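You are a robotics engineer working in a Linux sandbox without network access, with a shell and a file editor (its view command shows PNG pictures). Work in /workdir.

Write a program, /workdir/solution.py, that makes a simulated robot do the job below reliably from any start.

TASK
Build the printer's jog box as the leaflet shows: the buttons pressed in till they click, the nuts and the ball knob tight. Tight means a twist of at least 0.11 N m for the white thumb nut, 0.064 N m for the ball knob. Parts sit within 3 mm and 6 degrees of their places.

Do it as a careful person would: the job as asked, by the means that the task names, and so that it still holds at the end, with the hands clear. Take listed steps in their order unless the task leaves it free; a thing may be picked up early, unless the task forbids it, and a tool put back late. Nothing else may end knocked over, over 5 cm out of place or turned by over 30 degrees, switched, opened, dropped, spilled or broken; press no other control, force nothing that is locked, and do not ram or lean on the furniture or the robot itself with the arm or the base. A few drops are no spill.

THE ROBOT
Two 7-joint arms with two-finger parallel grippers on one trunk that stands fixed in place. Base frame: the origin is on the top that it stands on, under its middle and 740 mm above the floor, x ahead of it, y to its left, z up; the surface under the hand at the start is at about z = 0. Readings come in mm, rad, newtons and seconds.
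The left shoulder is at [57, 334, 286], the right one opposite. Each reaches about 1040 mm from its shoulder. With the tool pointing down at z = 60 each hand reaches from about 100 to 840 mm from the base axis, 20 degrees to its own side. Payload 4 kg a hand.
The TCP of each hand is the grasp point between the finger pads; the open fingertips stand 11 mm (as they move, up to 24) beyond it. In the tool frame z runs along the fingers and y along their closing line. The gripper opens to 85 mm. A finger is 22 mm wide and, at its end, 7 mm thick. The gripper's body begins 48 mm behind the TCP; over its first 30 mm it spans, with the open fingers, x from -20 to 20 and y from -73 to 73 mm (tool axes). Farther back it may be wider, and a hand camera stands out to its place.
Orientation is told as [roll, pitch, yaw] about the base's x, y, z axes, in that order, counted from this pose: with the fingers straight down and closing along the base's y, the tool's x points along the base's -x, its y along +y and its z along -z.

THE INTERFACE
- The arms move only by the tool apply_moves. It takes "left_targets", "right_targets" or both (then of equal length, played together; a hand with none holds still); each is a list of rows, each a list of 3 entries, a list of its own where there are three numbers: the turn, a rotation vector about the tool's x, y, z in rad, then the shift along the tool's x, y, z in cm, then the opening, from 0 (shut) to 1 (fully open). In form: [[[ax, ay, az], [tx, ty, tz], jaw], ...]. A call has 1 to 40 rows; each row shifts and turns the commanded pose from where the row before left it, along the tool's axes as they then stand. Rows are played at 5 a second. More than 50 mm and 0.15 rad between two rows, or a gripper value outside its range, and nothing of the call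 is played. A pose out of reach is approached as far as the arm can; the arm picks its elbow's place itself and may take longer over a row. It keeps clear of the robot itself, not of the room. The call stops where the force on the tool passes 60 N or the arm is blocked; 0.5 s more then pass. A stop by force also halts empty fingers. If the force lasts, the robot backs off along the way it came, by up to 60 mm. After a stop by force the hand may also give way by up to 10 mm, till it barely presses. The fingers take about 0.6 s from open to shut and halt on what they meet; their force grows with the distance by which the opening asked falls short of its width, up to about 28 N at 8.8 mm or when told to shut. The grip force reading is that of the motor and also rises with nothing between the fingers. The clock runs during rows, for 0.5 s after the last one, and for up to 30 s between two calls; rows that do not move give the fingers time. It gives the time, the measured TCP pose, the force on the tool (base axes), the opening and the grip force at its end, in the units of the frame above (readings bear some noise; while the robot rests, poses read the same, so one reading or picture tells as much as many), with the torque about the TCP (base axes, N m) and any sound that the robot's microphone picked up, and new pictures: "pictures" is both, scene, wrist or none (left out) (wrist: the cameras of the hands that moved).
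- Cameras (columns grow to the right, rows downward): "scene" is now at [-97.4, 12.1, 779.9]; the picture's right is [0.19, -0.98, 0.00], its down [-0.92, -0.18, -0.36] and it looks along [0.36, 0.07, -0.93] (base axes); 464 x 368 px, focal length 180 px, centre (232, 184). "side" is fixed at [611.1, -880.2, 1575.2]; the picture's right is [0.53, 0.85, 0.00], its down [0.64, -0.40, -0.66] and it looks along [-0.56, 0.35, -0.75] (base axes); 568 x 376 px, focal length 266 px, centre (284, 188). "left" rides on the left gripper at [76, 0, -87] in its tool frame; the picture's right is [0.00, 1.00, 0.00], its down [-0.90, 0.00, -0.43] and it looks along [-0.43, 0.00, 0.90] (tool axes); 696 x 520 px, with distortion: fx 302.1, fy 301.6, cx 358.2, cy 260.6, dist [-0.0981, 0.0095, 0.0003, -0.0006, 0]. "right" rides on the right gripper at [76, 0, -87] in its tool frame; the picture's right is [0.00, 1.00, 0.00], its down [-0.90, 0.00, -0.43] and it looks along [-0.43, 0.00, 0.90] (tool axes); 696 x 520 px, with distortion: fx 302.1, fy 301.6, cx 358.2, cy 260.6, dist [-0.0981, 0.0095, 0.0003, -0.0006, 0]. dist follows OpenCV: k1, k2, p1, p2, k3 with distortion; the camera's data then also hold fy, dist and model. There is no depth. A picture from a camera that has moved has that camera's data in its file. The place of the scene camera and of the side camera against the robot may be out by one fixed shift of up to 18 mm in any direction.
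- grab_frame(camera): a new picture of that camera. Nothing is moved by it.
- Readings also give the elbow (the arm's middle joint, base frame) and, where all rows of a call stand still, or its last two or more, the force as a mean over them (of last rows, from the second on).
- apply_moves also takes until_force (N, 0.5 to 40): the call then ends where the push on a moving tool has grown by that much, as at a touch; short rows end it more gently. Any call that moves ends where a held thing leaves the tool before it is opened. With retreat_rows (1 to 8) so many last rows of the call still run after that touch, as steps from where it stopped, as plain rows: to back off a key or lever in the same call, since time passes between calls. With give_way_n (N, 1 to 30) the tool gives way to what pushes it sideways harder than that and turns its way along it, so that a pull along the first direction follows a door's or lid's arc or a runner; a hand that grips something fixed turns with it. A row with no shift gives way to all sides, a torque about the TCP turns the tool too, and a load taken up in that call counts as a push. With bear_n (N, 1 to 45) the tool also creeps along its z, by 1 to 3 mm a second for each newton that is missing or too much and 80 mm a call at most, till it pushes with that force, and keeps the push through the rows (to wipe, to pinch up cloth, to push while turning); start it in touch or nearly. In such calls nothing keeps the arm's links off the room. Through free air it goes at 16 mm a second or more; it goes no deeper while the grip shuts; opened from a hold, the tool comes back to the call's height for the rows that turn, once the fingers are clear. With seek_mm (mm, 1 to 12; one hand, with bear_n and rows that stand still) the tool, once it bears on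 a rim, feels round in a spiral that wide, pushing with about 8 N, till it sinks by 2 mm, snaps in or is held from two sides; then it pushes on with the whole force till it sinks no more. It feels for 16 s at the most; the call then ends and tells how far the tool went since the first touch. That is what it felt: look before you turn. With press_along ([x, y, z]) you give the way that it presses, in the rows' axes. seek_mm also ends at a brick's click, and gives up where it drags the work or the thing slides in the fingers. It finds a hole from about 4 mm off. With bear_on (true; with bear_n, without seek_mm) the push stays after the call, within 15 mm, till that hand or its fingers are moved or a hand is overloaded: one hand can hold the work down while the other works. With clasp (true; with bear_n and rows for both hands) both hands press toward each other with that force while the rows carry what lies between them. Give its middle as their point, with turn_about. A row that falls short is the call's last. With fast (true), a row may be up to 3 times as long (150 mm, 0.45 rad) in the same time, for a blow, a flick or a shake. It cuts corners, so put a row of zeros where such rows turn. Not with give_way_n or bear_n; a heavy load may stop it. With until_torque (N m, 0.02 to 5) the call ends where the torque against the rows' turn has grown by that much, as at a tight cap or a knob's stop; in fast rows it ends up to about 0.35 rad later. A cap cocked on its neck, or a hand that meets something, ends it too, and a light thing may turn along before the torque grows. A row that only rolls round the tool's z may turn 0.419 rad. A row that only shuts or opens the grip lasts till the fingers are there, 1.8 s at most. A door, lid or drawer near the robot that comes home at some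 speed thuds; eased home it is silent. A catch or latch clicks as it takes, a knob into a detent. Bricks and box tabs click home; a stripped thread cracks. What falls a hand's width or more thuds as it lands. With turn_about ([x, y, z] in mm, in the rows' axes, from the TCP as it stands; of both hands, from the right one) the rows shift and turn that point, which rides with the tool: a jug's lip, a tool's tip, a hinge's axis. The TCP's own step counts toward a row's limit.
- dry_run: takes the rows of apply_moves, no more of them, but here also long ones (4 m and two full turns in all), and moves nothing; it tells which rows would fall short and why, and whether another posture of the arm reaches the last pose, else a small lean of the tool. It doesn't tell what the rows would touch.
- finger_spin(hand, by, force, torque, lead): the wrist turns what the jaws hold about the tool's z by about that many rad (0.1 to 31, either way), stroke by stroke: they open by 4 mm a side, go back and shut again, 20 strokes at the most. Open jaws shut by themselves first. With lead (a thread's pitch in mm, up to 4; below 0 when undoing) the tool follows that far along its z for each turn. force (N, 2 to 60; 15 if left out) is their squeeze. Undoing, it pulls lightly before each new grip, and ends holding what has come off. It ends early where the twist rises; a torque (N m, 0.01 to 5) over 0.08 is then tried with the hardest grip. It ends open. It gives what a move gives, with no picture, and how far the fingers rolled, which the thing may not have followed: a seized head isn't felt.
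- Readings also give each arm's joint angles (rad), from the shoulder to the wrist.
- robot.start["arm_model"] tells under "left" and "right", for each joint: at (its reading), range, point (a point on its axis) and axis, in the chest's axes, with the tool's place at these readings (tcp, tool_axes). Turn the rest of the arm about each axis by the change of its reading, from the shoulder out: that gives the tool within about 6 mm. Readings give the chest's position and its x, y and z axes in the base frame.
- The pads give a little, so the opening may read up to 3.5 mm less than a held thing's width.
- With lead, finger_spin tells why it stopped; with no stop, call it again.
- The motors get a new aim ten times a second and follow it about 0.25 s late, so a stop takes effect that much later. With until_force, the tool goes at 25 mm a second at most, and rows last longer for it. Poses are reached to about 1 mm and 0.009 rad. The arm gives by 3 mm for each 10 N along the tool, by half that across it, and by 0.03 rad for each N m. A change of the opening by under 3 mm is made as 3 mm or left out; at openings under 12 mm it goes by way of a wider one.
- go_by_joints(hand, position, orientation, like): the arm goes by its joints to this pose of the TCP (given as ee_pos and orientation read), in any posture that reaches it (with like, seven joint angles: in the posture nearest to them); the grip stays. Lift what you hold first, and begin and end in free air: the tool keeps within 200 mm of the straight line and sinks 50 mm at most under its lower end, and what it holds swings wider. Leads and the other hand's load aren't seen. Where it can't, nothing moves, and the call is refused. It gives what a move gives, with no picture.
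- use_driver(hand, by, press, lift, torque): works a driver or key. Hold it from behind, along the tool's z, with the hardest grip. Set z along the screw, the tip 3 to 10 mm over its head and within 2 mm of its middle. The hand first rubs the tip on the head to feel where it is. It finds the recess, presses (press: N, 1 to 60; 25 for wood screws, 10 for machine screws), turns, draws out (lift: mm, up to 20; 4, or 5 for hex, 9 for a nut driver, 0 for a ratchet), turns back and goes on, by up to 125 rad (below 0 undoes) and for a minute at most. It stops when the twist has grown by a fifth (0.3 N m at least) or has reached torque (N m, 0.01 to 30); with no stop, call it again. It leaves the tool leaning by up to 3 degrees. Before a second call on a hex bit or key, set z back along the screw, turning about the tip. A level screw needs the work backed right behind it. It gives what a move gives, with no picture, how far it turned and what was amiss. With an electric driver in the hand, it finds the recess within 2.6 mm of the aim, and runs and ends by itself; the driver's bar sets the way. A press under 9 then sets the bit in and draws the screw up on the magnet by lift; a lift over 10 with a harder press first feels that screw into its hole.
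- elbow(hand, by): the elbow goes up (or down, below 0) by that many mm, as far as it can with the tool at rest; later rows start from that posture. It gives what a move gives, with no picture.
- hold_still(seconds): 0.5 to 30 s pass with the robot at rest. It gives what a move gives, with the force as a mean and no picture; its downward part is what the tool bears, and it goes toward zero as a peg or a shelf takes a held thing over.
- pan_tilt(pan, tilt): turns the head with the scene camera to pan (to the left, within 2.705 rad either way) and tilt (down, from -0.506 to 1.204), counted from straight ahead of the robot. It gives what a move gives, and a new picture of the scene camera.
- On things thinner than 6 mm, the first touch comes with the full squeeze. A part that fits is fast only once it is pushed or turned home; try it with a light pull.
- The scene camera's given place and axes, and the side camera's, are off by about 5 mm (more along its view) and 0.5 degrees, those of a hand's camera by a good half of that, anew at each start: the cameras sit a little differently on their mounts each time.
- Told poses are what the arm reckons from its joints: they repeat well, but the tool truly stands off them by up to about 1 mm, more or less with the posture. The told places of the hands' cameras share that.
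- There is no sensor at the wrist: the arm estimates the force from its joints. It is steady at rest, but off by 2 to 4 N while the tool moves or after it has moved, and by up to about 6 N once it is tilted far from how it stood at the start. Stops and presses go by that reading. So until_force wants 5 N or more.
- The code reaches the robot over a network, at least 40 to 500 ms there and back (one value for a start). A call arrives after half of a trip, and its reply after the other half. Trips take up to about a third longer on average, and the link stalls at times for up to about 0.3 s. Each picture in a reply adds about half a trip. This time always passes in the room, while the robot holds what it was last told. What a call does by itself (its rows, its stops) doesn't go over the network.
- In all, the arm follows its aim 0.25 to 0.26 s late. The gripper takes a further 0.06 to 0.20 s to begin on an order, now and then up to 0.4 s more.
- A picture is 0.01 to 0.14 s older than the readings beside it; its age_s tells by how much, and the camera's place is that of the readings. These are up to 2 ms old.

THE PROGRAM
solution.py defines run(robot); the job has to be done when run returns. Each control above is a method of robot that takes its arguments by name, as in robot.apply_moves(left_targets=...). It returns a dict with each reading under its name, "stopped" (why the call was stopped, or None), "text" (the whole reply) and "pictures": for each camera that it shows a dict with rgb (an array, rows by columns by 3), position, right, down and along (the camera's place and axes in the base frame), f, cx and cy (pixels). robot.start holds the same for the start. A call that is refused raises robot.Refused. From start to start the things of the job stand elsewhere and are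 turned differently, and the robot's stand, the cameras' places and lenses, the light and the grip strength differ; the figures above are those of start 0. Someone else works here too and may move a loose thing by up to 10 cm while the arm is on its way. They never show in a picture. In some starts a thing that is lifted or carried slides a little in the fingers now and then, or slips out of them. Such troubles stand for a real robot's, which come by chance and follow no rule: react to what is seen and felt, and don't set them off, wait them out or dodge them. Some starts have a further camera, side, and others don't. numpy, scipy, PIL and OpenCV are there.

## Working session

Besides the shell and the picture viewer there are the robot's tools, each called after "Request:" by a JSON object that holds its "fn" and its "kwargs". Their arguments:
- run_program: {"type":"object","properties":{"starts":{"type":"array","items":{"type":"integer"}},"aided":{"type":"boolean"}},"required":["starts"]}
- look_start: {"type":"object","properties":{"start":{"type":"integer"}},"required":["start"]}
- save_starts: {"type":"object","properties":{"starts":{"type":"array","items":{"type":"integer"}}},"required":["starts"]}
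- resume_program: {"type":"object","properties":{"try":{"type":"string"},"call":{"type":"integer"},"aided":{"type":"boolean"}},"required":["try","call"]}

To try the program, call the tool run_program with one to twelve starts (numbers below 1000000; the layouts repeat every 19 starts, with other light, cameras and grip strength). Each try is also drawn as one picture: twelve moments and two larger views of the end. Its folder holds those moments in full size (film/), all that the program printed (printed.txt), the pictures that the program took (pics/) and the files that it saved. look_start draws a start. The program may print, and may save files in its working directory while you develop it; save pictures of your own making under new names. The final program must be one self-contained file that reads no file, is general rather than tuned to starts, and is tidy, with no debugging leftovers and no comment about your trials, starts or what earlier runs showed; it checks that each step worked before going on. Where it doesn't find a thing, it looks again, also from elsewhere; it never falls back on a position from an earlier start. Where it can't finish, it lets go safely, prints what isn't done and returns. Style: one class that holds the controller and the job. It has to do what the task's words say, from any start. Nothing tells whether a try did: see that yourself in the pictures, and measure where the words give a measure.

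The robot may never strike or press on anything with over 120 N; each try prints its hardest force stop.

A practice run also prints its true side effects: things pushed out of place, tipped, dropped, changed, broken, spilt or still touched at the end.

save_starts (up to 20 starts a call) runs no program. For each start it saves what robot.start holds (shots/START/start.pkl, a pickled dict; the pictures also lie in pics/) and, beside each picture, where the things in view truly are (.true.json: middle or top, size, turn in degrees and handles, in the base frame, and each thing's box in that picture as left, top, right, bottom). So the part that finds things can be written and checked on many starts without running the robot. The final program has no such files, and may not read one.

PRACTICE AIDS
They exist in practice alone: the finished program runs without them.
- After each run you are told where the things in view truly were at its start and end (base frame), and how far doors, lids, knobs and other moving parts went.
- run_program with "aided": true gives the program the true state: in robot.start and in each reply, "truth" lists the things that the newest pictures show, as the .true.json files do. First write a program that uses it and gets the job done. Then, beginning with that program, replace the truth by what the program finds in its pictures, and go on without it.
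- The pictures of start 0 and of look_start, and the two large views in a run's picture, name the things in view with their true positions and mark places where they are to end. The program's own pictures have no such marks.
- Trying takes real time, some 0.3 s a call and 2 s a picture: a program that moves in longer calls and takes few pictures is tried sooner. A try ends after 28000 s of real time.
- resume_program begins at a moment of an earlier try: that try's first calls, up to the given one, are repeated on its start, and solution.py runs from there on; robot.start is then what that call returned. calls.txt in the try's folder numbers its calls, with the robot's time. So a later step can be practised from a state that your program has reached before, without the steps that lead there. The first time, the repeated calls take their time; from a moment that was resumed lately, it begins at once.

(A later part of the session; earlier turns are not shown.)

```bash
cd /workdir; cat src/a_geometry.py src/b_parts.py
```

```text
"""Builds the printer's jog box with two arms and their hand cameras.

Lengths are in mm and angles in rad. A pose is a 4 x 4 matrix in the base frame.
"""
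import contextlib
import itertools
from types import SimpleNamespace as Record

import cv2
import numpy as np
from scipy.spatial.transform import Rotation, Slerp

X, Y, Z = np.eye(3)
GOLDEN = (np.sqrt(5) - 1) / 2
YAWS = np.arange(12) * np.pi / 6


# ---------------------------------------------------------------- poses

def frame(position=(0, 0, 0), axes=np.eye(3)):
    """A pose, or a stack of them."""
    pose = np.zeros(np.broadcast_shapes(np.shape(position)[:-1], np.shape(axes)[:-2]) + (4, 4))
    pose[..., :3, :3], pose[..., :3, 3], pose[..., 3, 3] = axes, position, 1
    return pose


def turn(vector):
    return Rotation.from_rotvec(vector).as_matrix()


def offset(numbers):
    """The pose for a shift and a rotation vector."""
    return frame(numbers[:3], turn(numbers[3:6]))


def turn_between(before, after):
    """Rotation vector, in base axes, from one set of axes to another."""
    return Rotation.from_matrix(after[:3, :3] @ before[:3, :3].T).as_rotvec()


def carry(pose, points):
    """Points given in the frame of a pose, or of each in a stack of poses, as they stand outside it."""
    shift = pose[:3, 3] if pose.ndim == 2 else pose[:, None, :3, 3]
    return np.asarray(points, float) @ np.swapaxes(pose[..., :3, :3], -1, -2) + shift


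def nudge(pose, shift=(0, 0, 0), spin=(0, 0, 0), pivot=(0, 0, 0)):
    """The pose shifted, and turned about a point of its own, in base axes."""
    axes = turn(spin) @ pose[..., :3, :3]
    return frame(pose[..., :3, 3] + shift + (pose[..., :3, :3] - axes) @ pivot, axes)


def invert(pose):
    return np.linalg.inv(pose)


def tilt(pose):
    return np.arccos(np.clip(pose[..., 2, 2], -1, 1))


def norm(vectors):
    return np.linalg.norm(vectors, axis=-1)


def unit(vectors):
    return vectors / np.maximum(norm(vectors), 1e-9)[..., None]


def wrap(angle, period=2 * np.pi):
    return (angle + period / 2) % period - period / 2


def heading(vector):
    return np.arctan2(vector[1], vector[0])


def angle_between(a, b):
    return np.arccos(np.clip(unit(a) @ unit(b), -1, 1))


def swing(a, b):
    """Shortest rotation vector that takes direction a to direction b."""
    axis = np.cross(a, b)
    return unit(axis if norm(axis) > 1e-9 else np.cross(a, [0.6, 0.8, 0.1])) * angle_between(a, b)


# ---------------------------------------------------------------- shapes

def loft(rings, paint, at=(0, 0, 0), drawn=True):
    """A convex solid through stacked, anticlockwise rings of points."""
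    rings = np.asarray(rings, float) + at
    ahead = np.roll(rings, -1, axis=1)
    sides = unit(np.cross(ahead[1:] - rings[:-1], rings[1:] - ahead[:-1]))
    cap = np.broadcast_to(Z, rings[:1].shape)
    faces = np.concatenate([-cap, sides, cap])
    edges = [np.concatenate([a.reshape(-1, 3), b.reshape(-1, 3)]) for a, b in (
        (rings, rings[:-1]), (ahead, rings[1:]),
        (faces[:-1], sides), (faces[1:], np.roll(sides, 1, axis=1)))]
    normals = np.concatenate([[-Z, Z], sides.reshape(-1, 3)])
    anchors = np.concatenate([[rings[0, 0], rings[-1, 0]], rings[:-1].reshape(-1, 3)])
    middles = np.broadcast_to(rings.mean(1, keepdims=True), rings.shape)
    skin, skin_ahead = (np.concatenate([middles[:1], r, middles[-1:]]) for r in (rings, ahead))
    quads = np.stack([skin[:-1], skin_ahead[:-1], skin[1:], skin_ahead[1:], faces], 2).reshape(-1, 5, 3)
    return Record(edges=np.stack(edges, 1)[:len(edges[0]) * drawn], paint=paint,
                  planes=np.c_[normals, -(normals * anchors).sum(1)], corners=rings.reshape(-1, 3),
                  triangles=np.concatenate([quads[:, [0, 1, 2, 4]], quads[:, [3, 1, 2, 4]]]))


def circle(radius, z, count=32):
    angles = np.arange(count) * 2 * np.pi / count
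    return np.c_[radius * np.cos(angles), radius * np.sin(angles), np.full(count, z)]


def oblong(half_x, half_y, z, radius=0.0):
    if not radius:
        return np.array([[half_x, half_y, z], [-half_x, half_y, z], [-half_x, -half_y, z], [half_x, -half_y, z]])
    angles = (np.arange(4)[:, None] + np.linspace(0, 1, 4)) * np.pi / 2
    arcs = radius * np.stack([np.cos(angles), np.sin(angles), 0 * angles], -1)
    return (oblong(half_x - radius, half_y - radius, z)[:, None] + arcs).reshape(-1, 3)


def lathe(profile, paint, at=(0, 0, 0), count=32):
    return loft([circle(radius, z, count) for radius, z in profile], paint, at)


def block(half_x, half_y, low, high, paint, at=(0, 0, 0), drawn=True):
    return loft([oblong(half_x, half_y, low), oblong(half_x, half_y, high)], paint, at, drawn)


def pillow(half_x, half_y, low, high, radius, paint, at=(0, 0, 0)):
    """A block with all its edges rounded."""
    steps = [(radius * (1 - np.sin(a)), radius * (1 - np.cos(a))) for a in np.linspace(0.2, np.pi / 2, 4)]
    levels = [(d, low + h) for d, h in steps] + [(d, high - h) for d, h in steps[::-1]]
    return loft([oblong(half_x - d, half_y - d, z, radius - d) for d, z in levels], paint, at)


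def mark(ring, at=(0, 0, 0), facing=Z):
    """A closed line on a flat face."""
    ring = ring + at
    normal = np.broadcast_to(facing, ring.shape)
    return np.stack([ring, np.roll(ring, -1, axis=0), normal, normal], 1)


def directions(count):
    """Unit vectors spread evenly over the sphere."""
    z, around = np.linspace(1, -1, count), np.arange(count) * GOLDEN * 2 * np.pi
    return np.c_[np.sqrt(1 - z * z) * np.cos(around), np.sqrt(1 - z * z) * np.sin(around), z]


SIGHTS = directions(80)


def scatter(solids, count):
    """Spots spread evenly over the solids, with their normals and paints, and the area of each."""
    triangles = np.concatenate([solid.triangles for solid in solids])
    paints = np.concatenate([[solid.paint] * len(solid.triangles) for solid in solids])
    corner, one, other, normal = triangles.transpose(1, 0, 2)
    area = norm(np.cross(one - corner, other - corner)) / 2
    share = (np.arange(count) + 0.5) * area.sum() / count
    which = np.searchsorted(np.cumsum(area), share)
    out = np.sqrt((np.cumsum(area)[which] - share) / area[which])[:, None]
    across = (np.arange(count) * GOLDEN % 1)[:, None]
    spots = corner[which] * (1 - out) + out * (one[which] * across + other[which] * (1 - across))
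    return spots, normal[which], paints[which], area.sum() / count


def surface(solids, count):
    """Spots on the outside of the solids, with the area that each shows from every direction."""
    spots, normals, paints, area = scatter(solids, count)
    shown = []
    for way in SIGHTS:
        enter, leave = ray_depths(solids, spots + 0.2 * normals, np.broadcast_to(way, spots.shape))
        shown.append(~((enter < leave) & (leave > 0)).any(0))
    used = (np.array(shown) & (SIGHTS @ normals.T > 0)).any(0)
    return Record(spots=spots[used], normals=normals[used], paints=paints[used],
                  shown=np.array(shown)[:, used] * area)


def shape(solids, marks=(), spots=600):
    """Edges are stored as rows of: start, end, and the normals of the two faces that meet there."""
    edges = np.concatenate([solid.edges for solid in solids] + list(marks))
    bend = (edges[:, 2] * edges[:, 3]).sum(1)
    painted = np.arange(len(edges)) >= len(edges) - sum(map(len, marks))
    corners = np.concatenate([solid.corners for solid in solids])
    middle = (corners.min(0) + corners.max(0)) / 2
    return Record(solids=solids, edges=edges, sharp=(bend < 0.75) | painted, corners=corners,
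                  middle=middle, radius=norm(corners - middle).max(), skin=surface(solids, spots))


def ray_depths(solids, starts, ways, inset=0.0):
    """For each solid and ray, where the ray enters and leaves it; it misses if it leaves first."""
    enter, leave = [], []
    for solid in solids:
        height = starts @ solid.planes[:, :3].T + solid.planes[:, 3] + inset
        slope = ways @ solid.planes[:, :3].T
        cross = -height / np.where(abs(slope) < 1e-9, 1e-9, slope)
        enter.append(np.where(slope < -1e-9, cross, -np.inf).max(1))
        leave.append(np.where(slope >= -1e-9, cross, np.inf).min(1))
    return np.array(enter), np.array(leave)


# ---------------------------------------------------------------- the kit
# Each thing's origin is the middle of its underside. The case and the panel are long along y.

BOARD_TOP, REST_TOP = 8.0, 20.0
CASE_FLOOR, RIB_TOP, CASE_RIM, PANEL_TOP, STUD_TOP, SHAFT_TOP = 4.0, 12.0, 46.0, 51.0, 57.0, 82.0
BAYS = {'radio': (-64, 24, 13), 'battery': (-8, 23, 17), 'joystick': (60, 21, 21)}
STUDS = [(51, -96), (-51, 96)]
HOLES = [('white button', -34, 0), ('green button', -34, -41), ('yellow button', -34, -82),
         ('black button', 14, -41), ('black button', 14, -82), ('stop button', 14, 2)]


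def case_solids():
    solids = [block(64, 109, 0, CASE_FLOOR - 0.1, 'white', drawn=False)]
    for side in (-1, 1):
        solids += [pillow(1.51, 104, 0, CASE_RIM, 1.5, 'white', (side * 63.5, 0, 0)),
                   pillow(59, 1.51, 0, CASE_RIM, 1.5, 'white', (0, side * 108.5, 0))]
        for y, half_x, half_y in BAYS.values():
            solids.append(block(half_x + 3.7, 1.5, CASE_FLOOR, RIB_TOP, 'white', (0, y + side * (half_y + 2.2), 0)))
            solids += [block(1.5, (half_y - 8.3) / 2, CASE_FLOOR, RIB_TOP, 'white',
                             (side * (half_x + 2.2), y + end * (half_y + 9.7) / 2, 0)) for end in (-1, 1)]
    solids += [lathe([(8, CASE_FLOOR), (8, CASE_RIM)], 'white', (x, y, 0), 20) for x, y in STUDS]
    return solids + stud_solids()


def stud_solids():
    return [lathe([(3, CASE_RIM), (3, STUD_TOP - 1), (2, STUD_TOP)], 'metal', (x, y, 0), 12) for x, y in STUDS]


def panel_shape():
    holes = [(x, y, 12.3) for _, x, y in HOLES] + [(x, y, 3.3) for x, y in STUDS] + [(0, BAYS['joystick'][0], 10)]
    return shape([block(65, 110, 0, 5, 'blue'), pillow(7.3, 29, 2, 24.6, 2, 'blue', (55.6, 0, 0))],
                 [mark(circle(radius, 5), (x, y, 0)) for x, y, radius in holes])


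def joystick_shape():
    tabs = [block(2 + 5 * abs(y), 2 + 5 * abs(x), 27, 28.3, 'cyan', (18.5 * x, 18.5 * y, 0))
            for x, y in ((1, 0), (-1, 0), (0, 1), (0, -1))]
    return shape([pillow(21, 21, 0, 28, 1.5, 'black'), lathe([(16, 28), (16, 34)], 'black'),
                  lathe([(4.5, 34), (4.5, 72)], 'metal', count=16),
                  lathe([(3, 72), (3, 78)], 'metal', count=16)] + tabs)


def battery_shape():
    return shape([pillow(22.9, 8.3, 0, 17, 5, 'teal', (0, side * 8.5, 0)) for side in (-1, 1)]
                 + [block(8, 17, -0.05, 17.05, 'white', drawn=False)])


def radio_shape():
    return shape([block(23.8, 12.8, 0, 9, 'black'), block(23.83, 12.83, 8, 9.05, 'red', drawn=False),
                  block(10, 8, 9, 13, 'metal')]
                 + [lathe([(2.9, 9), (2.9, 14.5)], 'blue', (side * 17, 0, 0), 12) for side in (-1, 1)])


def nut_shape():
    return shape([lathe([(7, 0), (10.5, 2.6)], 'white'), lathe([(11.6, 2.6), (11.6, 13.6)], 'white'),
                  loft([circle(6, 13), circle(6, 14.2)], 'brass', drawn=False)],
                 [mark(circle(6, 14.2)), mark(circle(3.3, 13.6)), mark(circle(3.3, 0), facing=-Z)])


def ball_shape():
    return shape([lathe([(16.8 * np.cos(a), 14.5 + 16.8 * np.sin(a)) for a in np.linspace(-1.04, 1.45, 16)], 'orange')])


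def collar_shape():
    return shape([lathe([(16, 0), (16, 8), (8, 12)], 'black')], [mark(circle(5, 12))])


def button_shape(paint):
    return shape([lathe([(11.6, 0), (11.6, 18.5)], paint), lathe([(14, 18.5), (14, 23.3)], paint),
                  lathe([(10, 23.3), (10, 27), (5, 28.5)], paint)])


def stop_shape():
    return shape([lathe([(11.6, 0), (11.6, 29)], 'black'), lathe([(14, 18.5), (14, 23.3)], 'yellow'),
                  lathe([(15.4, 29), (15.4, 37.5), (8, 40.5)], 'red')])


def board_shape():
    """The parts board, with the two rests for the panel and its peg."""
    rests = [block(47, 4, BOARD_TOP, REST_TOP, 'white', (67, y, 0), drawn=False) for y in (175, 325)]
    peg = loft([circle(4, BOARD_TOP, 8), circle(4, REST_TOP, 8)], 'white', (43, -320, 0), drawn=False)
    return shape([block(145, 370, 0, BOARD_TOP, 'board'), peg] + rests, spots=1500)


def leaflet_shape():
    """The easel: a sheet that leans back from its foot, which is the origin."""
    rings = [oblong(half, 210, z) + (185 - half) * X for half, z in ((92.5, 0), (0.5, 265))]
    return shape([loft(rings, 'print')], spots=1500)


def clutter_shape():
    """The bench's far corners, as seen from the board: other things are kept there."""
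    return shape([block(half_x, half_y, 0, height, 'print', (410 - half_x, side * (880 - half_y), 0), drawn=False)
                  for half_x, half_y, height in ((118, 145, 140), (62, 210, 95)) for side in (-1, 1)], spots=50)


def kit_shapes():
    shapes = {'board': board_shape(), 'leaflet': leaflet_shape(), 'clutter': clutter_shape(),
              'case': shape(case_solids(), spots=1200), 'panel': panel_shape(), 'joystick': joystick_shape(),
              'battery': battery_shape(), 'radio': radio_shape(), 'nut': nut_shape(), 'ball': ball_shape(),
              'collar': collar_shape(), 'stop button': stop_shape()}
    shapes.update({paint + ' button': button_shape(paint) for paint in ('white', 'green', 'yellow', 'black')})
    return shapes


# ---------------------------------------------------------------- the hand

OPEN = 85.0
EYE = np.array([76.0, 0, -87])


def fingertip(width):
    """How far the fingertips stand beyond the TCP at an opening."""
    return np.interp(width, [12, 25, 40, 55, 70, 85], [24.3, 24, 22.4, 20, 15.9, 10.8])


def finger_solids(width):
    tip, gap = fingertip(width), width / 2
    sections = [(19.5, 6, 64 + width / 16, -80), (19.5, gap + 1, gap + 32, tip - 58), (15, gap + 1, gap + 30, tip - 46),
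                (11, gap, gap + 14, tip - 36), (11, gap, gap + 7, tip)]
    solids = [block(37, 43, -140, -64, 'black')]
    for side in (-1, 1):
        rings = [oblong(half, (outer - inner) / 2, z) + side * (outer + inner) / 2 * Y
                 for half, inner, outer, z in sections]
        solids += [loft(pair, 'black') for pair in zip(rings, rings[1:])]
    return solids


def hand_probes(*widths):
    """Points all over the hand at these openings, in the tool frame, with a margin round its bulk."""
    bulk = [block(64, 50, -176, -66, 'black', (41, 0, 0)), block(20, 46, -116, -74, 'black', (-40, 0, 0)),
            lathe([(52, -360), (52, -140)], 'white', count=12)]
    fingers = [finger_solids(width) for width in widths]
    return np.concatenate([scatter(bulk, 700)[0]] + [scatter(solids, 700)[0] for solids in fingers]
                          + [solid.corners for solid in sum(fingers, bulk)])
```

```bash
cd /workdir; cat src/c_fitting.py; cat dev/hook.py; cat dev/build.py dev/ed.py dev/sm.sh dev/lg.sh dev/replay.py
```

```text
# ---------------------------------------------------------------- pictures

# Chroma (two numbers), its spread along and across that hue, log brightness and its spread.
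PAINTS = {
    'board': (-0.023, -0.031, 0.006, 0.004, 0.0, 0.24), 'wood': (0.051, 0.105, 0.016, 0.007, -0.08, 0.25),
    'mat': (-0.142, -0.033, 0.018, 0.010, -0.37, 0.2), 'white': (0.001, 0.002, 0.010, 0.005, 0.08, 0.3),
    'black': (-0.003, -0.004, 0.025, 0.016, -0.85, 0.28), 'dark': (0.01, 0.01, 0.08, 0.06, -1.2, 0.22),
    'blue': (-0.082, -0.206, 0.06, 0.014, -0.15, 0.25),
    'teal': (-0.16, -0.09, 0.05, 0.016, -0.2, 0.35), 'green': (-0.2, 0.032, 0.07, 0.016, -0.4, 0.35),
    'yellow': (0.042, 0.25, 0.08, 0.013, -0.25, 0.35), 'orange': (0.2, 0.27, 0.07, 0.03, -0.33, 0.25),
    'red': (0.3, 0.16, 0.11, 0.022, -0.38, 0.3)}
GROUNDS = ('board', 'wood', 'mat', 'blue')
LOOKS_LIKE = {'metal': ('white', 'black'), 'brass': ('wood', 'yellow'), 'cyan': ('teal',), 'print': ('white', 'blue')}
TONES = np.array([[0.3, 0.5, 0.2], [1, -1, 0], [0.5, 0.5, -1]], np.float32)


def paint_odds(colours):
    """Likelihood of each paint for white-balanced colours."""
    red, green, blue = np.moveaxis(colours.astype(np.float32), -1, 0)
    total = red + green + blue + 60
    first, second, light = (red - green) / total, ((red + green) / 2 - blue) / total, np.log(total / 450)
    grain, odds = (1.5 / total) ** 2, []
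    for a, b, along, across, mean, spread in PAINTS.values():
        cos, sin = (float(value) for value in unit(np.array([a, b])))
        along, across = along ** 2 + grain, across ** 2 + grain
        miss = (((first - a) * cos + (second - b) * sin) ** 2 / along
                + ((second - b) * cos - (first - a) * sin) ** 2 / across)
        bright = np.exp(-0.5 * np.minimum(((light - mean) / spread) ** 2, 25))
        odds.append((1 + miss / 5) ** -3.5 * bright / (np.sqrt(along * across) * spread))
    return np.array(odds)


def white_balance(views):
    """Channel gains under which a camera's pictures show the known paints best."""
    colours = np.concatenate([cv2.blur(view.rgb, (3, 3))[::9, ::9][view.clear[::9, ::9] > 0] for view in views])
    colours = colours[::max(1, len(colours) // 2500)]
    gains = np.full(3, 150 / np.percentile(colours.mean(1), 75))
    for step in (0.02, 0.004):
        steps = np.exp(np.arange(-9, 10) * step)
        trials = [gains * [a, 1, b] / np.cbrt(a * b) for a in steps for b in steps]
        gains = max(trials, key=lambda trial: np.log(paint_odds(colours * trial).sum(0) + 30).sum())
    return gains.astype(np.float32)


def make_view(picture, hand, tool, width):
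    axes = np.c_[picture['right'], picture['down'], picture['along']]
    told = frame(picture['position'], Rotation.from_matrix(axes).as_matrix())
    rgb = np.asarray(picture['rgb'], np.uint8)
    view = Record(hand=hand, tool=tool, width=width, told=told, pose=told, blockers=[], shares=None,
                  focal=np.array([picture['f'], picture.get('fy', picture['f'])]),
                  centre=np.array([picture['cx'], picture['cy']]), dist=np.array(picture.get('dist', np.zeros(5))),
                  rgb=rgb, clear=np.zeros(rgb.shape[:2], np.float32))
    view.clear[4:-4, 4:-4] = 1
    hide(view, finger_solids(width), tool, 10)
    return view


def adjust(view, mount, gains):
    """Applies what is known of the camera's mount and colour cast."""
    view.pose = view.told @ offset(mount)
    colours = cv2.GaussianBlur(view.rgb * gains, (0, 0), 0.7)
    view.tones = colours @ TONES.T
    odds = paint_odds(colours)
    view.shares = dict(zip(PAINTS, (255 * odds / (odds.sum(0) + 1)).astype(np.uint8)))
    view.shares['black'] += view.shares.pop('dark')
    view.clear[4:-4, 4:-4] = 1
    hide(view, finger_solids(view.width), view.tool, 2)


def changed(view, **fields):
    return Record(**{**vars(view), **fields})


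def hide(view, solids, pose, margin):
    """Takes what these solids cover out of the part of the picture that is used."""
    for solid in solids:
        corners = carry(pose, solid.corners)
        corners = corners[(corners - view.pose[:3, 3]) @ view.pose[:3, 2] > 0]
        if len(corners) > 2:
            outline = cv2.convexHull(np.round(project(view, corners)).astype(np.int32))
            cv2.fillConvexPoly(view.clear, outline, 0)
            cv2.polylines(view.clear, [outline], True, 0, 2 * margin)


def project(view, points):
    local = (points - view.pose[:3, 3]) @ view.pose[:3, :3]
    depth = np.maximum(local[..., 2], np.hypot(local[..., 0], local[..., 1]) / 2.2 + 1e-6)
    x, y = local[..., 0] / depth, local[..., 1] / depth
    k1, k2, p1, p2, k3 = view.dist
    r = x * x + y * y
    radial = 1 + r * (k1 + r * (k2 + r * k3))
    bent = np.stack([x * radial + 2 * p1 * x * y + p2 * (r + 2 * x * x),
                     y * radial + p1 * (r + 2 * y * y) + 2 * p2 * x * y], -1)
    return bent * view.focal + view.centre


def sample(image, pixels):
    """Values of an image at any array of pixel places; 0 outside it."""
    flat = pixels.reshape(-1, 2).astype(np.float32)
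    grid = np.concatenate([flat, np.zeros((256 - len(flat) % 256, 2), np.float32)]).reshape(-1, 256, 2)
    values = cv2.remap(image, grid, None, cv2.INTER_LINEAR)
    return values.reshape(-1, *image.shape[2:])[:len(flat)].reshape(pixels.shape[:-1] + image.shape[2:])


# ---------------------------------------------------------------- fitting shapes to edges

def edge_points(body, which, part):
    start, end = body.edges[which, 0], body.edges[which, 1]
    return start + (end - start) * part[:, None]


def blocked(body, pose, points, eye):
    """Which points a body hides from the eye."""
    points, eye = carry(invert(pose), points), carry(invert(pose), eye)
    ways = unit(eye - points)
    near = norm(np.cross(body.middle - points, ways)) < body.radius
    enter, leave = ray_depths(body.solids, points[near], ways[near], inset=0.1)
    near[near] = ((enter < leave) & (leave > 1.5)).any(0)
    return near


def contour(body, pose, view, most=260):
    """Points on the edges of a body that show in a view, with their outward normals in the picture."""
    eye = carry(invert(pose), view.pose[:3, 3])
    start, end, one, other = body.edges.transpose(1, 0, 2)
    sight = eye - start
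    front = (one * sight).sum(1) > 0, (other * sight).sum(1) > 0
    shown = (front[0] != front[1]) | (body.sharp & front[0])
    length = shown * norm(np.cross(end - start, unit(sight))) / norm(sight) * view.focal[0]
    total = np.cumsum(length)
    stops = np.arange(0.7, total[-1], max(1.5, total[-1] / most))
    which = np.searchsorted(total, stops)
    part = 1 - (total[which] - stops) / length[which]
    local = edge_points(body, which, part)
    sight = unit(eye - local)
    outward = unit(np.cross((end - start)[which], sight))
    outward *= np.where((outward * (one + other)[which]).sum(1) < 0, -1, 1)[:, None]
    enter, leave = ray_depths(body.solids, local, sight, inset=0.1)
    seen = ~((enter < leave) & (leave > 0)).any(0)
    enter, leave = ray_depths(body.solids, local + 0.5 * outward, sight)
    outer = ~(enter < leave).any(0)
    first, second = (normals[which] @ pose[2, :3] for normals in (one, other))
    both = (front[0] & front[1])[which]
    outward = np.where(both[:, None], unit(np.cross(sight, (end - start)[which])), outward)
    brighter = np.where(both, (first - second) * np.sign(((one - other)[which] * outward).sum(1)),
                        1 - np.where(front[0][which], first, second))
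    points = carry(pose, local)
    pixels = project(view, points)
    tangent = unit(project(view, carry(pose, local + 0.1 * unit(end - start)[which])) - pixels)
    normal = tangent[:, ::-1] * [1, -1]
    aside = project(view, carry(pose, local + outward)) - pixels
    normal *= np.where((normal * aside).sum(1) < 0, -1, 1)[:, None]
    seen &= sample(view.clear, pixels) > 0.99
    for blocker, blocker_pose in view.blockers:
        if blocker is not body:
            seen &= ~blocked(blocker, blocker_pose, points, view.pose[:3, 3])
    return Record(points=local[seen], pixels=pixels[seen], normal=normal[seen], outer=outer[seen],
                  brighter=(np.round(brighter) * ~outer)[seen], paints=set(body.skin.paints) & set(view.shares))


def nearest_edges(view, line, reach):
    """Offset to the likeliest edge along each normal, and a weight for it."""
    steps = np.arange(-reach - 1.5, reach + 1.6, 0.5)
    places = line.pixels[:, None] + steps[:, None] * line.normal[:, None]
    tangent = line.normal[:, None, ::-1] * [1, -1]
    colour = sum(sample(view.tones, places + side * tangent) for side in (-1.2, 0, 1.2)) / 3
    strength = norm(colour[:, 2:] - colour[:, :-2]) / (colour[..., 0].mean(1, keepdims=True) + 40)
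    left, middle, right, steps = strength[:, :-2], strength[:, 1:-1], strength[:, 2:], steps[2:-2]
    merit = (middle >= left) * (middle > right) * np.minimum(middle, 0.08 + 0.2 * middle)
    if len(line.paints) == 1:
        merit *= np.where(line.brighter[:, None] * (colour[:, 3:-1, 0] - colour[:, 1:-3, 0]) < 0, 0.2, 1)
    if line.paints:
        paint = sum(sample(view.shares[name], places) / 255 for name in line.paints)
        merit *= np.where(line.outer[:, None], np.clip(0.3 + 2 * (paint[:, :-4] - paint[:, 4:]), 0.1, 1), 1)
    merit *= np.exp(-0.5 * (steps / (0.6 * reach)) ** 2) * (sample(view.clear, places[:, 2:-2]) > 0.5)
    best = np.arange(len(merit)), merit.argmax(1)
    left, middle, right = left[best], middle[best], right[best]
    miss = steps[best[1]] + 0.25 * (right - left) / np.maximum(2 * middle - left - right, 1e-6)
    weight = (merit[best] > 0) * middle ** 2 / (middle ** 2 + 0.04 ** 2)
    return np.where(weight > 0, miss, 0), weight


def fit(scene, spread, reaches, most=260):
    """Finds the numbers for which the edges of scene(numbers) lie on those in the pictures.

    scene gives a list of (body, pose, view); spread is how far each number may be from zero.
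    """
    spread = np.maximum(spread, 1e-5)
    numbers = np.zeros(len(spread))
    for reach in reaches:
        items = scene(numbers)
        lines = [contour(*item, most) for item in items]
        found = [nearest_edges(item[2], line, reach) for item, line in zip(items, lines)]
        miss, weight = (np.concatenate(column) for column in zip(*found))
        weight *= np.concatenate([np.where(line.outer, 1.0, 0.6) for line in lines])
        slopes = []
        for step in np.diag(spread * 1e-3):
            moved = [project(view, carry(pose, line.points)) - line.pixels
                     for (_, pose, view), line in zip(scene(numbers + step), lines)]
            slopes.append(np.concatenate([(m * line.normal).sum(1) for m, line in zip(moved, lines)]) * 1e3)
        slopes, change = np.array(slopes).T, np.zeros(len(spread))
        for _ in range(5):
            trust = 0.5 * weight / (1 + ((miss - slopes @ change) / (0.3 * reach)) ** 2) ** 2
            change = np.linalg.solve(slopes.T * trust @ slopes + np.eye(len(spread)),
                                     slopes.T @ (trust * miss) - numbers / spread)
        numbers += change * spread
    return numbers


def refine(body, pose, views, spread, reaches=(4, 3, 2, 2), most=260):
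    """The pose fitted to the edges in the views; spread tells how far it may shift and turn."""
    def moved(numbers):
        return nudge(pose, numbers[:3], numbers[3:], body.middle)

    return moved(fit(lambda numbers: [(body, moved(numbers), view) for view in views], spread, reaches, most))


def edge_support(body, pose, views):
    """Share of a body's edges that the pictures bear out."""
    hits, count = 0.0, 20.0
    for view in views:
        line = contour(body, pose, view)
        miss, weight = nearest_edges(view, line, 2)
        worth = np.where(line.outer, 1.0, 0.5)
        hits, count = hits + (worth * weight * np.exp(-0.5 * (miss / 0.8) ** 2)).sum(), count + worth.sum()
    return hits / count


# ================================================================ DEV HOOKS
import pickle, time, traceback, base64, zlib, os
NAMES={'ball knob':'ball','battery block':'battery','black push button':'black button','dust collar':'collar','green push button':'green button','jog box case':'case','joystick unit':'joystick','radio module':'radio','stop button':'stop button','white push button':'white button','white thumb nut':'nut','yellow push button':'yellow button','button panel':'panel','jog box leaflet':'leaflet','jog box parts board':'board'}
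LOG=open('log.txt','w')
def r1(a,n=1): return np.round(np.asarray(a,float),n).tolist()
def slim(t):
    return t and {k:v for k,v in vars(t).items() if k not in('body','views')}
class Dev(JogBoxBuilder):
    def __init__(s,robot):
        s.n=OPTS.get('n0',0); s.truth={}; s.depth=0; s.t0=time.time(); s.last_truth=[]
        super().__init__(robot)
    def say(s,*a):
        print('%4d %6.1f %4.0f %s '%(s.n,s.readings['t'],time.time()-s.t0,s.hand[0])+' '*s.depth+' '.join(str(x) for x in a),file=LOG,flush=True)
    def state(s):
        return dict(hand=s.hand,opening=dict(s.opening),mounts=dict(s.mounts),gains=dict(s.gains),blanks=list(s.blanks),n=s.n,
            board=slim(s.board),leaflet=slim(s.leaflet),case=slim(s.case),loose=[slim(t) for t in s.loose],fitted=[slim(t) for t in s.fitted],
            held=next((i for i,t in enumerate(s.loose) if t is s.held),None),readings={k:v for k,v in s.readings.items() if k not in('pictures','arm_model')})
    def restore(s,d):
        mk=lambda t:t and Record(body=s.shapes[t['kind']],**t)
        for k in('hand','opening','mounts','gains','blanks','n'): setattr(s,k,d[k])
        for k in('board','leaflet','case'): setattr(s,k,mk(d[k]))
        s.loose=[mk(t) for t in d['loose']]; s.fitted=[mk(t) for t in d['fitted']]; s.held=None if d['held'] is None else s.loose[d['held']]
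        s.readings=d['readings']
    def call(s,control,**k):
        s.n+=1
        r=super().call(control,**k)
        if r.get('truth'): s.last_truth=r['truth']
        if control=='dry_run' and 'short' in r['text']: s.say('DRY',r['text'][:200].replace('\n',' | '))
        if control=='finger_spin': s.say('spin',{a:b for a,b in r.items() if not a.startswith(('left','right','chest','head','text','pictures','truth'))},'M',r[s.hand+'_moment'],r[s.hand+'_ee_pos'],r[s.hand+'_orientation'])
        if control=='apply_moves':
            o={a:b for a,b in k.items() if 'targets' not in a}
            ex=[l for l in r['text'].split('\n') if l.startswith(('heard','the '))]
            if o or r['stopped'] or ex or OPTS.get('verbose'): s.say('mv',len(k[s.hand+'_targets']),o,r[s.hand+'_ee_pos'],r[s.hand+'_orientation'],'F',r[s.hand+'_ft_force'],'w',r[s.hand+'_grip_width'],(r['stopped'] or '')[:75],*ex)
        return r
    def look(s):
        v=super().look(); v.n=s.n
        pickle.dump(dict(n=s.n,hand=v.hand,tool=v.tool,width=v.width,truth=s.last_truth,state=s.state()),open('v%04d.pkl'%s.n,'wb'))
        return v
    def true(s,t,pose=None):
        pose=t.pose if pose is None else pose
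        c=carry(pose,t.body.middle); me='%s %s tilt %.0f yaw %.1f low %.1f'%(t.kind,r1(c),np.degrees(tilt(pose)),np.degrees(heading(pose[:3,0])),carry(pose,t.body.corners)[:,2].min())
        T=[x for x in s.last_truth if NAMES.get(x['name'])==t.kind]
        if not T: return me
        x=min(T,key=lambda x:norm(c[:2]-x['centre'][:2]))
        return me+' | TRUE d%s tilt %s yaw %s z%s'%(r1(c-x['centre']),x.get('tilt'),x['yaw']+90,x['foot_top_z'])
    def settle(s,goal,points=np.zeros((1,3))):
        n=s.n; super().settle(goal,points); s.say('settle',s.n-n,r1(carry(s.tool(),points)-carry(goal,points),2))
    def take_stock(s):
        super().take_stock()
        for h in SIDES: s.say('mount',h,r1(s.mounts[h][:3],2),r1(s.mounts[h][3:]*1e3))
    def list_parts(s,views):
        super().list_parts(views)
        for t in s.things(): s.say(' list',s.true(t))
    def examine(s,part):
        ok=super().examine(part); s.say('examined',ok,s.true(part),'like %.2f'%likeness(part.body,part.pose,part.views) if hasattr(part,'views') else ''); return ok
    def grasp(s,part,grip):
        s.say('grasp lean %.0f'%np.degrees(lean(part.pose@grip)),'rel %.0f'%np.degrees(lean(grip)),'open',s.opening[s.hand],'q',s.readings[s.hand+'_joint angles'],'pred %.2f'%posture(s.hand,s.tool())[0])
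        try: super().grasp(part,grip)
        finally: s.say('grasped',s.true(part),'w',s.width())
    def sight_part(s,view,*a):
        g=invert(s.held.grip); super().sight_part(view,*a)
        s.say('held',s.true(s.held,s.held_pose()),'slid',r1((invert(s.held.grip)-g)[:3,3],2),r1(turn_between(g,invert(s.held.grip))*1e3,0),'like %.2f'%likeness(s.held.body,s.held_pose(),[changed(view,blockers=[])]))
    def sight_case(s,view,slack):
        c0=s.case.pose; c=super().sight_case(view,slack); b,seat=s.landmark()
        if c is None: s.say('case LOST',s.true(s.case))
        else: s.say('case',r1(c[:3,3],2),'moved',r1((c-c0)[:2,3],2),s.true(s.case).split('yaw',1)[1],'sup %.2f'%edge_support(b,c@seat,[view]))
        return c
    def sight_shaft(s,view,case):
        r=super().sight_shaft(view,case); s.say('shaft',r1(r,2)); return r
    def enter(s,part,seat,case):
        s.pecks=0; s.aim=(part,seat); ok=super().enter(part,seat,case); s.say('ENTER',part.kind,ok,'pecks',s.pecks); s.aim=None; return ok
    def lower(s,*a,**k):
        r=super().lower(*a,**k)
        if getattr(s,'aim',None):
            s.pecks+=1; d=invert(s.case.pose@s.aim[1])@s.held_pose(); e=s.tool()[:3,:3].T@(s.held_pose()-s.case.pose@s.aim[1])[:3,3]
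            s.say('peck',s.pecks,'tool xy',r1(e[:2],2),'yaw',r1(heading(d[:3,0])*1e3,0),'over entry',r1(d[2,3]+s.aim[1][2,3]-KINDS[s.aim[0].kind].entry))
        return r
    def press(s,part):
        r=super().press(part); s.say('press',part.kind,r1(r[0]),r[1]); return r
    def screw(s,part):
        super().screw(part)
    def do_step(s,kind,x,y):
        pickle.dump(s.state(),open('step%02d.pkl'%len(s.fitted),'wb'))
        s.say('==== STEP',len(s.fitted),kind)
        super().do_step(kind,x,y)
    def let_go(s):
        t=traceback.format_exc().strip(); s.say('SETBACK',t.split('\n')[-1] if 'RuntimeError:' in t else t); super().let_go()
    def probe(s,part,way):
        how=KINDS[part.kind]; s.opening[s.hand]=how.width+10; G=plain_grips(how); tools=part.pose@G
        i=s.travel_to_best(nudge(tools,45*Z),crowding(tools,hand_probes(how.width+10),relief(s.things(but=part))))
        case=s.sight_case(s.look(),3); T0=[(t['name'][:9],t['yaw']) for t in s.last_truth if NAMES.get(t['name']) in(part.kind,'panel')]
        s.settle(case@part.seat@G[i]); s.set_opening(0); z=[0,0,0]; out=[]; y0=s.tool()
        for k in range(30):
            s.readings=s.call('apply_moves',**{s.hand+'_targets':[[[0,0,way*(0.02 if k<15 else 0.06)*(k>0)],z,0],[z,z,0],[z,z,0]]})
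            out.append('%d:%d'%(-1e3*turn_between(y0,s.tool())[2],1e3*s.readings[s.hand+'_moment'][2]))
        s.set_opening(how.width+10); s.back_off(45); s.look()
        s.say('PROBE',part.kind,way,*out,T0,[(t['name'][:9],t['yaw']) for t in s.last_truth if NAMES.get(t['name']) in(part.kind,'panel')])
    def stand_up(s,part):
        s.say('stand_up',part.kind); super().stand_up(part)

def run(robot):
    d=Dev(robot)
    try:
        if 'state' in OPTS: d.restore(min(pickle.loads(zlib.decompress(base64.b64decode(OPTS['state']))),key=lambda b:abs(b['readings']['t']-robot.start['t'])))
        else: d.take_stock()
        if OPTS.get('mode')=='tidy':
            for part in list(d.loose):
                try:
                    if d.examine(part) and part.kind!='panel' and (tilt(part.pose)>1e-3 or min(norm((part.pose[:3,3]-shoulder(h))[:2]) for h in SIDES)<150):
                        d.stand_up(part); d.examine(part)
                except RuntimeError as e: print(part.kind,e); d.let_go()
        else:
            home=d.case.pose
            for step in STEPS[len(d.fitted):OPTS.get('until',99)]: d.do_step(*step)
            if len(d.fitted)==len(STEPS):
                d.say('put_back',r1(home[:2,3]),r1(d.case.pose[:2,3])); d.put_back(home); d.look_round(d.case,1); d.say('final',d.true(d.case))
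                if OPTS.get('probe'):
                    for part,way in zip([p for p in d.fitted if KINDS[p.kind].torque],(-1,1,-1)): d.probe(part,way)
        d.park()
    except Exception:
        d.say(traceback.format_exc()); print(traceback.format_exc()[-600:])
    d.say('END')
"""build.py final | build.py key=value ... (dev build); state=path embeds a step state"""
import sys,glob,base64,zlib,pickle
src=''.join(open(f).read() for f in sorted(glob.glob('/workdir/src/[a-z]_*.py')))
if sys.argv[1:]!=['final']:
    O={}
    for a in sys.argv[1:]:
        k,v=a.split('=')
        if k=='state':
            b=[pickle.load(open(f,'rb')) for f in v.split(',')]; print('resume at call',[d['n'] for d in b])
            for d in b: d['readings']={k:x for k,x in d['readings'].items() if k not in('truth','text')}
            v=base64.b64encode(zlib.compress(pickle.dumps(b))).decode()
        elif v.lstrip('-').isdigit(): v=int(v)
        O[k]=v
    src+='\nOPTS=%r\n'%O+open('/workdir/dev/hook.py').read()
compile(src,'solution.py','exec'); open('/workdir/solution.py','w').write(src); print(len(src.splitlines()),'lines')
def sub(f,a,b):
    f='/workdir/'+f; s=open(f).read(); assert s.count(a)==1,(f,a,s.count(a)); open(f,'w').write(s.replace(a,b))
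A,B,C,D,P,J=('src/'+n for n in('a_geometry.py','b_parts.py','c_fitting.py','d_finding.py','e_planning.py','f_job.py'))
#!/bin/bash
# summary of runs: sm.sh 013
for r in /workdir/runs/$1*; do echo "## $(basename $r) $(tail -1 $r/log.txt | awk '{print "calls",$1,"t",$2,"real",$3,$5}')"
echo "  pecks: $(grep ENTER $r/log.txt | sed -E 's/.*ENTER (...)[a-z ]* (T|F)[a-z]* pecks /\1:\2/' | sed 's/:T/:/' | paste -sd' ')"
echo "  press: $(grep ' press ' $r/log.txt | sed -E 's/.* press (...)[a-z ]* ([-0-9.]+) (T|F).*/\1\2\3/' | paste -sd' ')"
echo "  stand_up: $(grep -E "^ *[0-9]+ .* stand_up [a-z]" $r/log.txt | sed -E 's/^ *([0-9]+) .*stand_up /\1:/' | paste -sd,)"
grep -E "^ *[0-9]+ .*(SETBACK|LOST|Error|examined False|put_back|final)" $r/log.txt | sed -E "s/^ *([0-9]+) +[0-9.]+ +[0-9]+ /  \1 /; s/RuntimeError: //; s/, /,/g" | cut -c1-150 | head -${N:-12}; done
#!/bin/bash
# lg.sh run from to : compact log
awk -v a=${2:-0} -v b=${3:-99999} '$1+0>=a && $1+0<=b' /workdir/runs/$1/log.txt | grep -v " list " | sed -E "s/^ *([0-9]+) +[0-9.]+ +[0-9]+ /\1 /; s/stopped in row ([0-9]+) \((left|right) hand\): the force on the tool changed.*[a-z] ?(heard.*)?$/STOP\1 \3/; s/\{'until_force': ([0-9]+)\}/uf\1/; s/, /,/g; s/ low [0-9.-]+//; s/ q \[[^]]*\] pred.*//" | cut -c1-${W:-170}
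from vis import *
import json
from PIL import Image
S=kit_shapes()
def rec(run,n): return pickle.load(open(f'/workdir/runs/{run}/v{n:04d}.pkl','rb'))
def numbers(run): return [int(f[-8:-4]) for f in sorted(glob.glob(f'/workdir/runs/{run}/v*.pkl'))]
def final(run): return rec(run,numbers(run)[-1])['state']
def view(run,n,mount=None):
    d=rec(run,n); base=sorted([f[:-5] for f in glob.glob(f'/workdir/runs/{run}/pics/*.json') if '/000_' not in f and '.true' not in f],key=lambda f:int(os.path.basename(f).split('_')[0]))[numbers(run).index(n)-len(numbers(run))]
    p=json.load(open(base+'.json')); p['rgb']=np.array(Image.open(base+'.png').convert('RGB'))
    v=make_view(p,d['hand'],d['tool'],d['width']); st=final(run)
    adjust(v,st['mounts'][v.hand] if mount is None else mount,st['gains'][v.hand]); v.truth=d['truth']; v.state=d['state']; v.n=n
    return v
def job(state):
    J=JogBoxBuilder.__new__(JogBoxBuilder); J.shapes=S; J.mishaps=[]
    mk=lambda t:t and Record(body=S[t['kind']],**t)
    for k in('hand','opening','mounts','gains','blanks','readings'): setattr(J,k,state[k])
    for k in('board','leaflet','case'): setattr(J,k,mk(state[k]))
    J.loose=[mk(t) for t in state['loose']]; J.fitted=[mk(t) for t in state['fitted']]; J.held=None if state['held'] is None else J.loose[state['held']]
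    return J
def truth(v,kind): return [t for t in v.truth if N.get(t['name'])==kind]
def crop(v,P,size=300,pad=1.4):
    P=project(v,P); c=(P.min(0)+P.max(0))/2; k=size/((P.max(0)-P.min(0)).max()*pad)
    return cv2.warpAffine(v.rgb,np.array([[-k,0,size/2+k*c[0]],[0,-k,size/2+k*c[1]]]),(size,size),flags=cv2.INTER_CUBIC)
def pair(body,pose,v,size=300): return [crop(v,carry(pose,body.corners),size),draw([(body,pose,v)],size,1.4)]
```

```bash
cd /workdir; W=200 dev/lg.sh 017_start42 0 400 | grep -v DRY | head -40; grep -i "radio" runs/017_start42/log.txt | grep list | head -3; cat runs/017_start42/printed.txt | head -20
```

```text
54 l mount left [0.07,2.39,-1.78] [-0.8,2.4,1.2]
54 l mount right [0.02,0.0,-0.68] [-1.0,1.8,1.0]
54 l ==== STEP 0 radio
60 l examined True radio [176.1,311.0,10.7] tilt 11 yaw -73.4 | TRUE d[1.1,0.0,-0.3] tilt 19 yaw -74.0 z[0.0,21.0] like 0.29
60 l stand_up radio
63 l grasp lean 50 rel 50 open 40
64 l grasped radio [176.2,310.9,10.9] tilt 11 yaw -73.5 | TRUE d[74.2,-19.1,3.9] tilt 0 yaw -61.0 z[0.0,14.0] w 41.0
64 l SETBACK RuntimeError: the part is no longer there
80 l examined True radio [102.3,329.5,7.7] tilt 0 yaw 119.1 | TRUE d[0.3,-0.5,0.7] tilt 0 yaw -61.0 z[0.0,14.0] like 0.22
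80 l stand_up radio
80 l SETBACK RuntimeError: there is no way to take hold of the part
96 l examined False radio [102.3,329.5,7.7] tilt 0 yaw 119.1 | TRUE d[0.3,-0.5,0.7] tilt 0 yaw -61.0 z[0.0,14.0] like 0.22
104 r examined True stop button [285.7,-426.8,19.4] tilt 0 yaw -117.4 | TRUE d[-0.3,0.2,-0.6] tilt 0 yaw 153.0 z[0.0,41.0] like 0.57
145 l examined True radio [97.9,314.7,7.6] tilt 0 yaw 28.6 | TRUE d[-4.1,-15.3,0.6] tilt 0 yaw -61.0 z[0.0,14.0] like 0.16
145 l stand_up radio
145 l SETBACK RuntimeError: there is no way to take hold of the part
193 r examined False radio [101.6,316.6,16.8] tilt 27 yaw 32.2 | TRUE d[-0.4,-13.4,9.8] tilt 0 yaw -61.0 z[0.0,14.0] 
199 r examined True stop button [285.7,-427.2,19.4] tilt 0 yaw -121.8 | TRUE d[-0.3,-0.2,-0.6] tilt 0 yaw 153.0 z[0.0,41.0] like 0.57
233 r examined True stop button [286.3,-427.2,19.3] tilt 0 yaw -120.2 | TRUE d[0.3,-0.2,-0.7] tilt 0 yaw 153.0 z[0.0,41.0] like 0.59
273 r examined True stop button [286.0,-427.3,19.2] tilt 0 yaw -178.0 | TRUE d[-0.0,-0.3,-0.8] tilt 0 yaw 153.0 z[0.0,41.0] like 0.59
307 r examined True stop button [286.0,-427.1,19.4] tilt 0 yaw -38.7 | TRUE d[0.0,-0.1,-0.6] tilt 0 yaw 153.0 z[0.0,41.0] like 0.53
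307 r SETBACK RuntimeError: the part is nowhere to be seen
314 r examined True stop button [285.8,-427.2,19.3] tilt 0 yaw 22.3 | TRUE d[-0.2,-0.2,-0.7] tilt 0 yaw 153.0 z[0.0,41.0] like 0.61
348 r examined True stop button [286.1,-427.0,19.3] tilt 0 yaw 74.3 | TRUE d[0.1,-0.0,-0.7] tilt 0 yaw 153.0 z[0.0,41.0] like 0.57
395 l examined True radio [102.6,329.6,7.5] tilt 0 yaw -60.9 | TRUE d[0.6,-0.4,0.5] tilt 0 yaw -61.0 z[0.0,14.0] like 0.16
395 l stand_up radio
395 l SETBACK RuntimeError: there is no way to take hold of the part
  File "solution.py",line 1750,in run
    for step in STEPS[len(d.fitted):OPTS.get('until',99)]: d.do_step(*step)
                                                           ~~~~~~~~~^^^^^^^
  File "solution.py",line 1721,in do_step
    super().do_step(kind,x,y)
    ~~~~~~~~~~~~~~~^^^^^^^^^^
  File "solution.py",line 1584,in do_step
    raise RuntimeError(f'the {kind} could not be fitted')
RuntimeError: the radio could not be fitted

  54   85.4  190 l  list radio [176.4, 310.5, 11.7] tilt 11 yaw 113.5 low 1.1 | TRUE d[1.4, -0.5, 0.7] tilt 19 yaw -74.0 z[0.0, 21.0]
 130  270.3  508 l  list radio [102.5, 316.1, 14.2] tilt 21 yaw -150.1 low -0.3 | TRUE d[0.5, -13.9, 7.2] tilt 0 yaw -61.0 z[0.0, 14.0]
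 178  363.9  658 r  list radio [101.6, 316.6, 16.8] tilt 27 yaw 32.2 low -2.0 | TRUE d[-0.4, -13.4, 9.8] tilt 0 yaw -61.0 z[0.0, 14.0]
radio: the part is no longer there
radio: there is no way to take hold of the part
radio: there is no way to take hold of the part
radio: the part is nowhere to be seen
radio: there is no way to take hold of the part
radio: the part is nowhere to be seen
radio: the part is nowhere to be seen
Traceback (most recent call last):
  File "solution.py", line 1750, in run
    for step in STEPS[len(d.fitted):OPTS.get('until',99)]: d.do_step(*step)
                                                           ~~~~~~~~~^^^^^^^
  File "solution.py", line 1721, in do_step
    super().do_step(kind,x,y)
    ~~~~~~~~~~~~~~~^^^^^^^^^^
  File "solution.py", line 1584, in do_step
    raise RuntimeError(f'the {kind} could not be fitted')
RuntimeError: the radio could not be fitted
```

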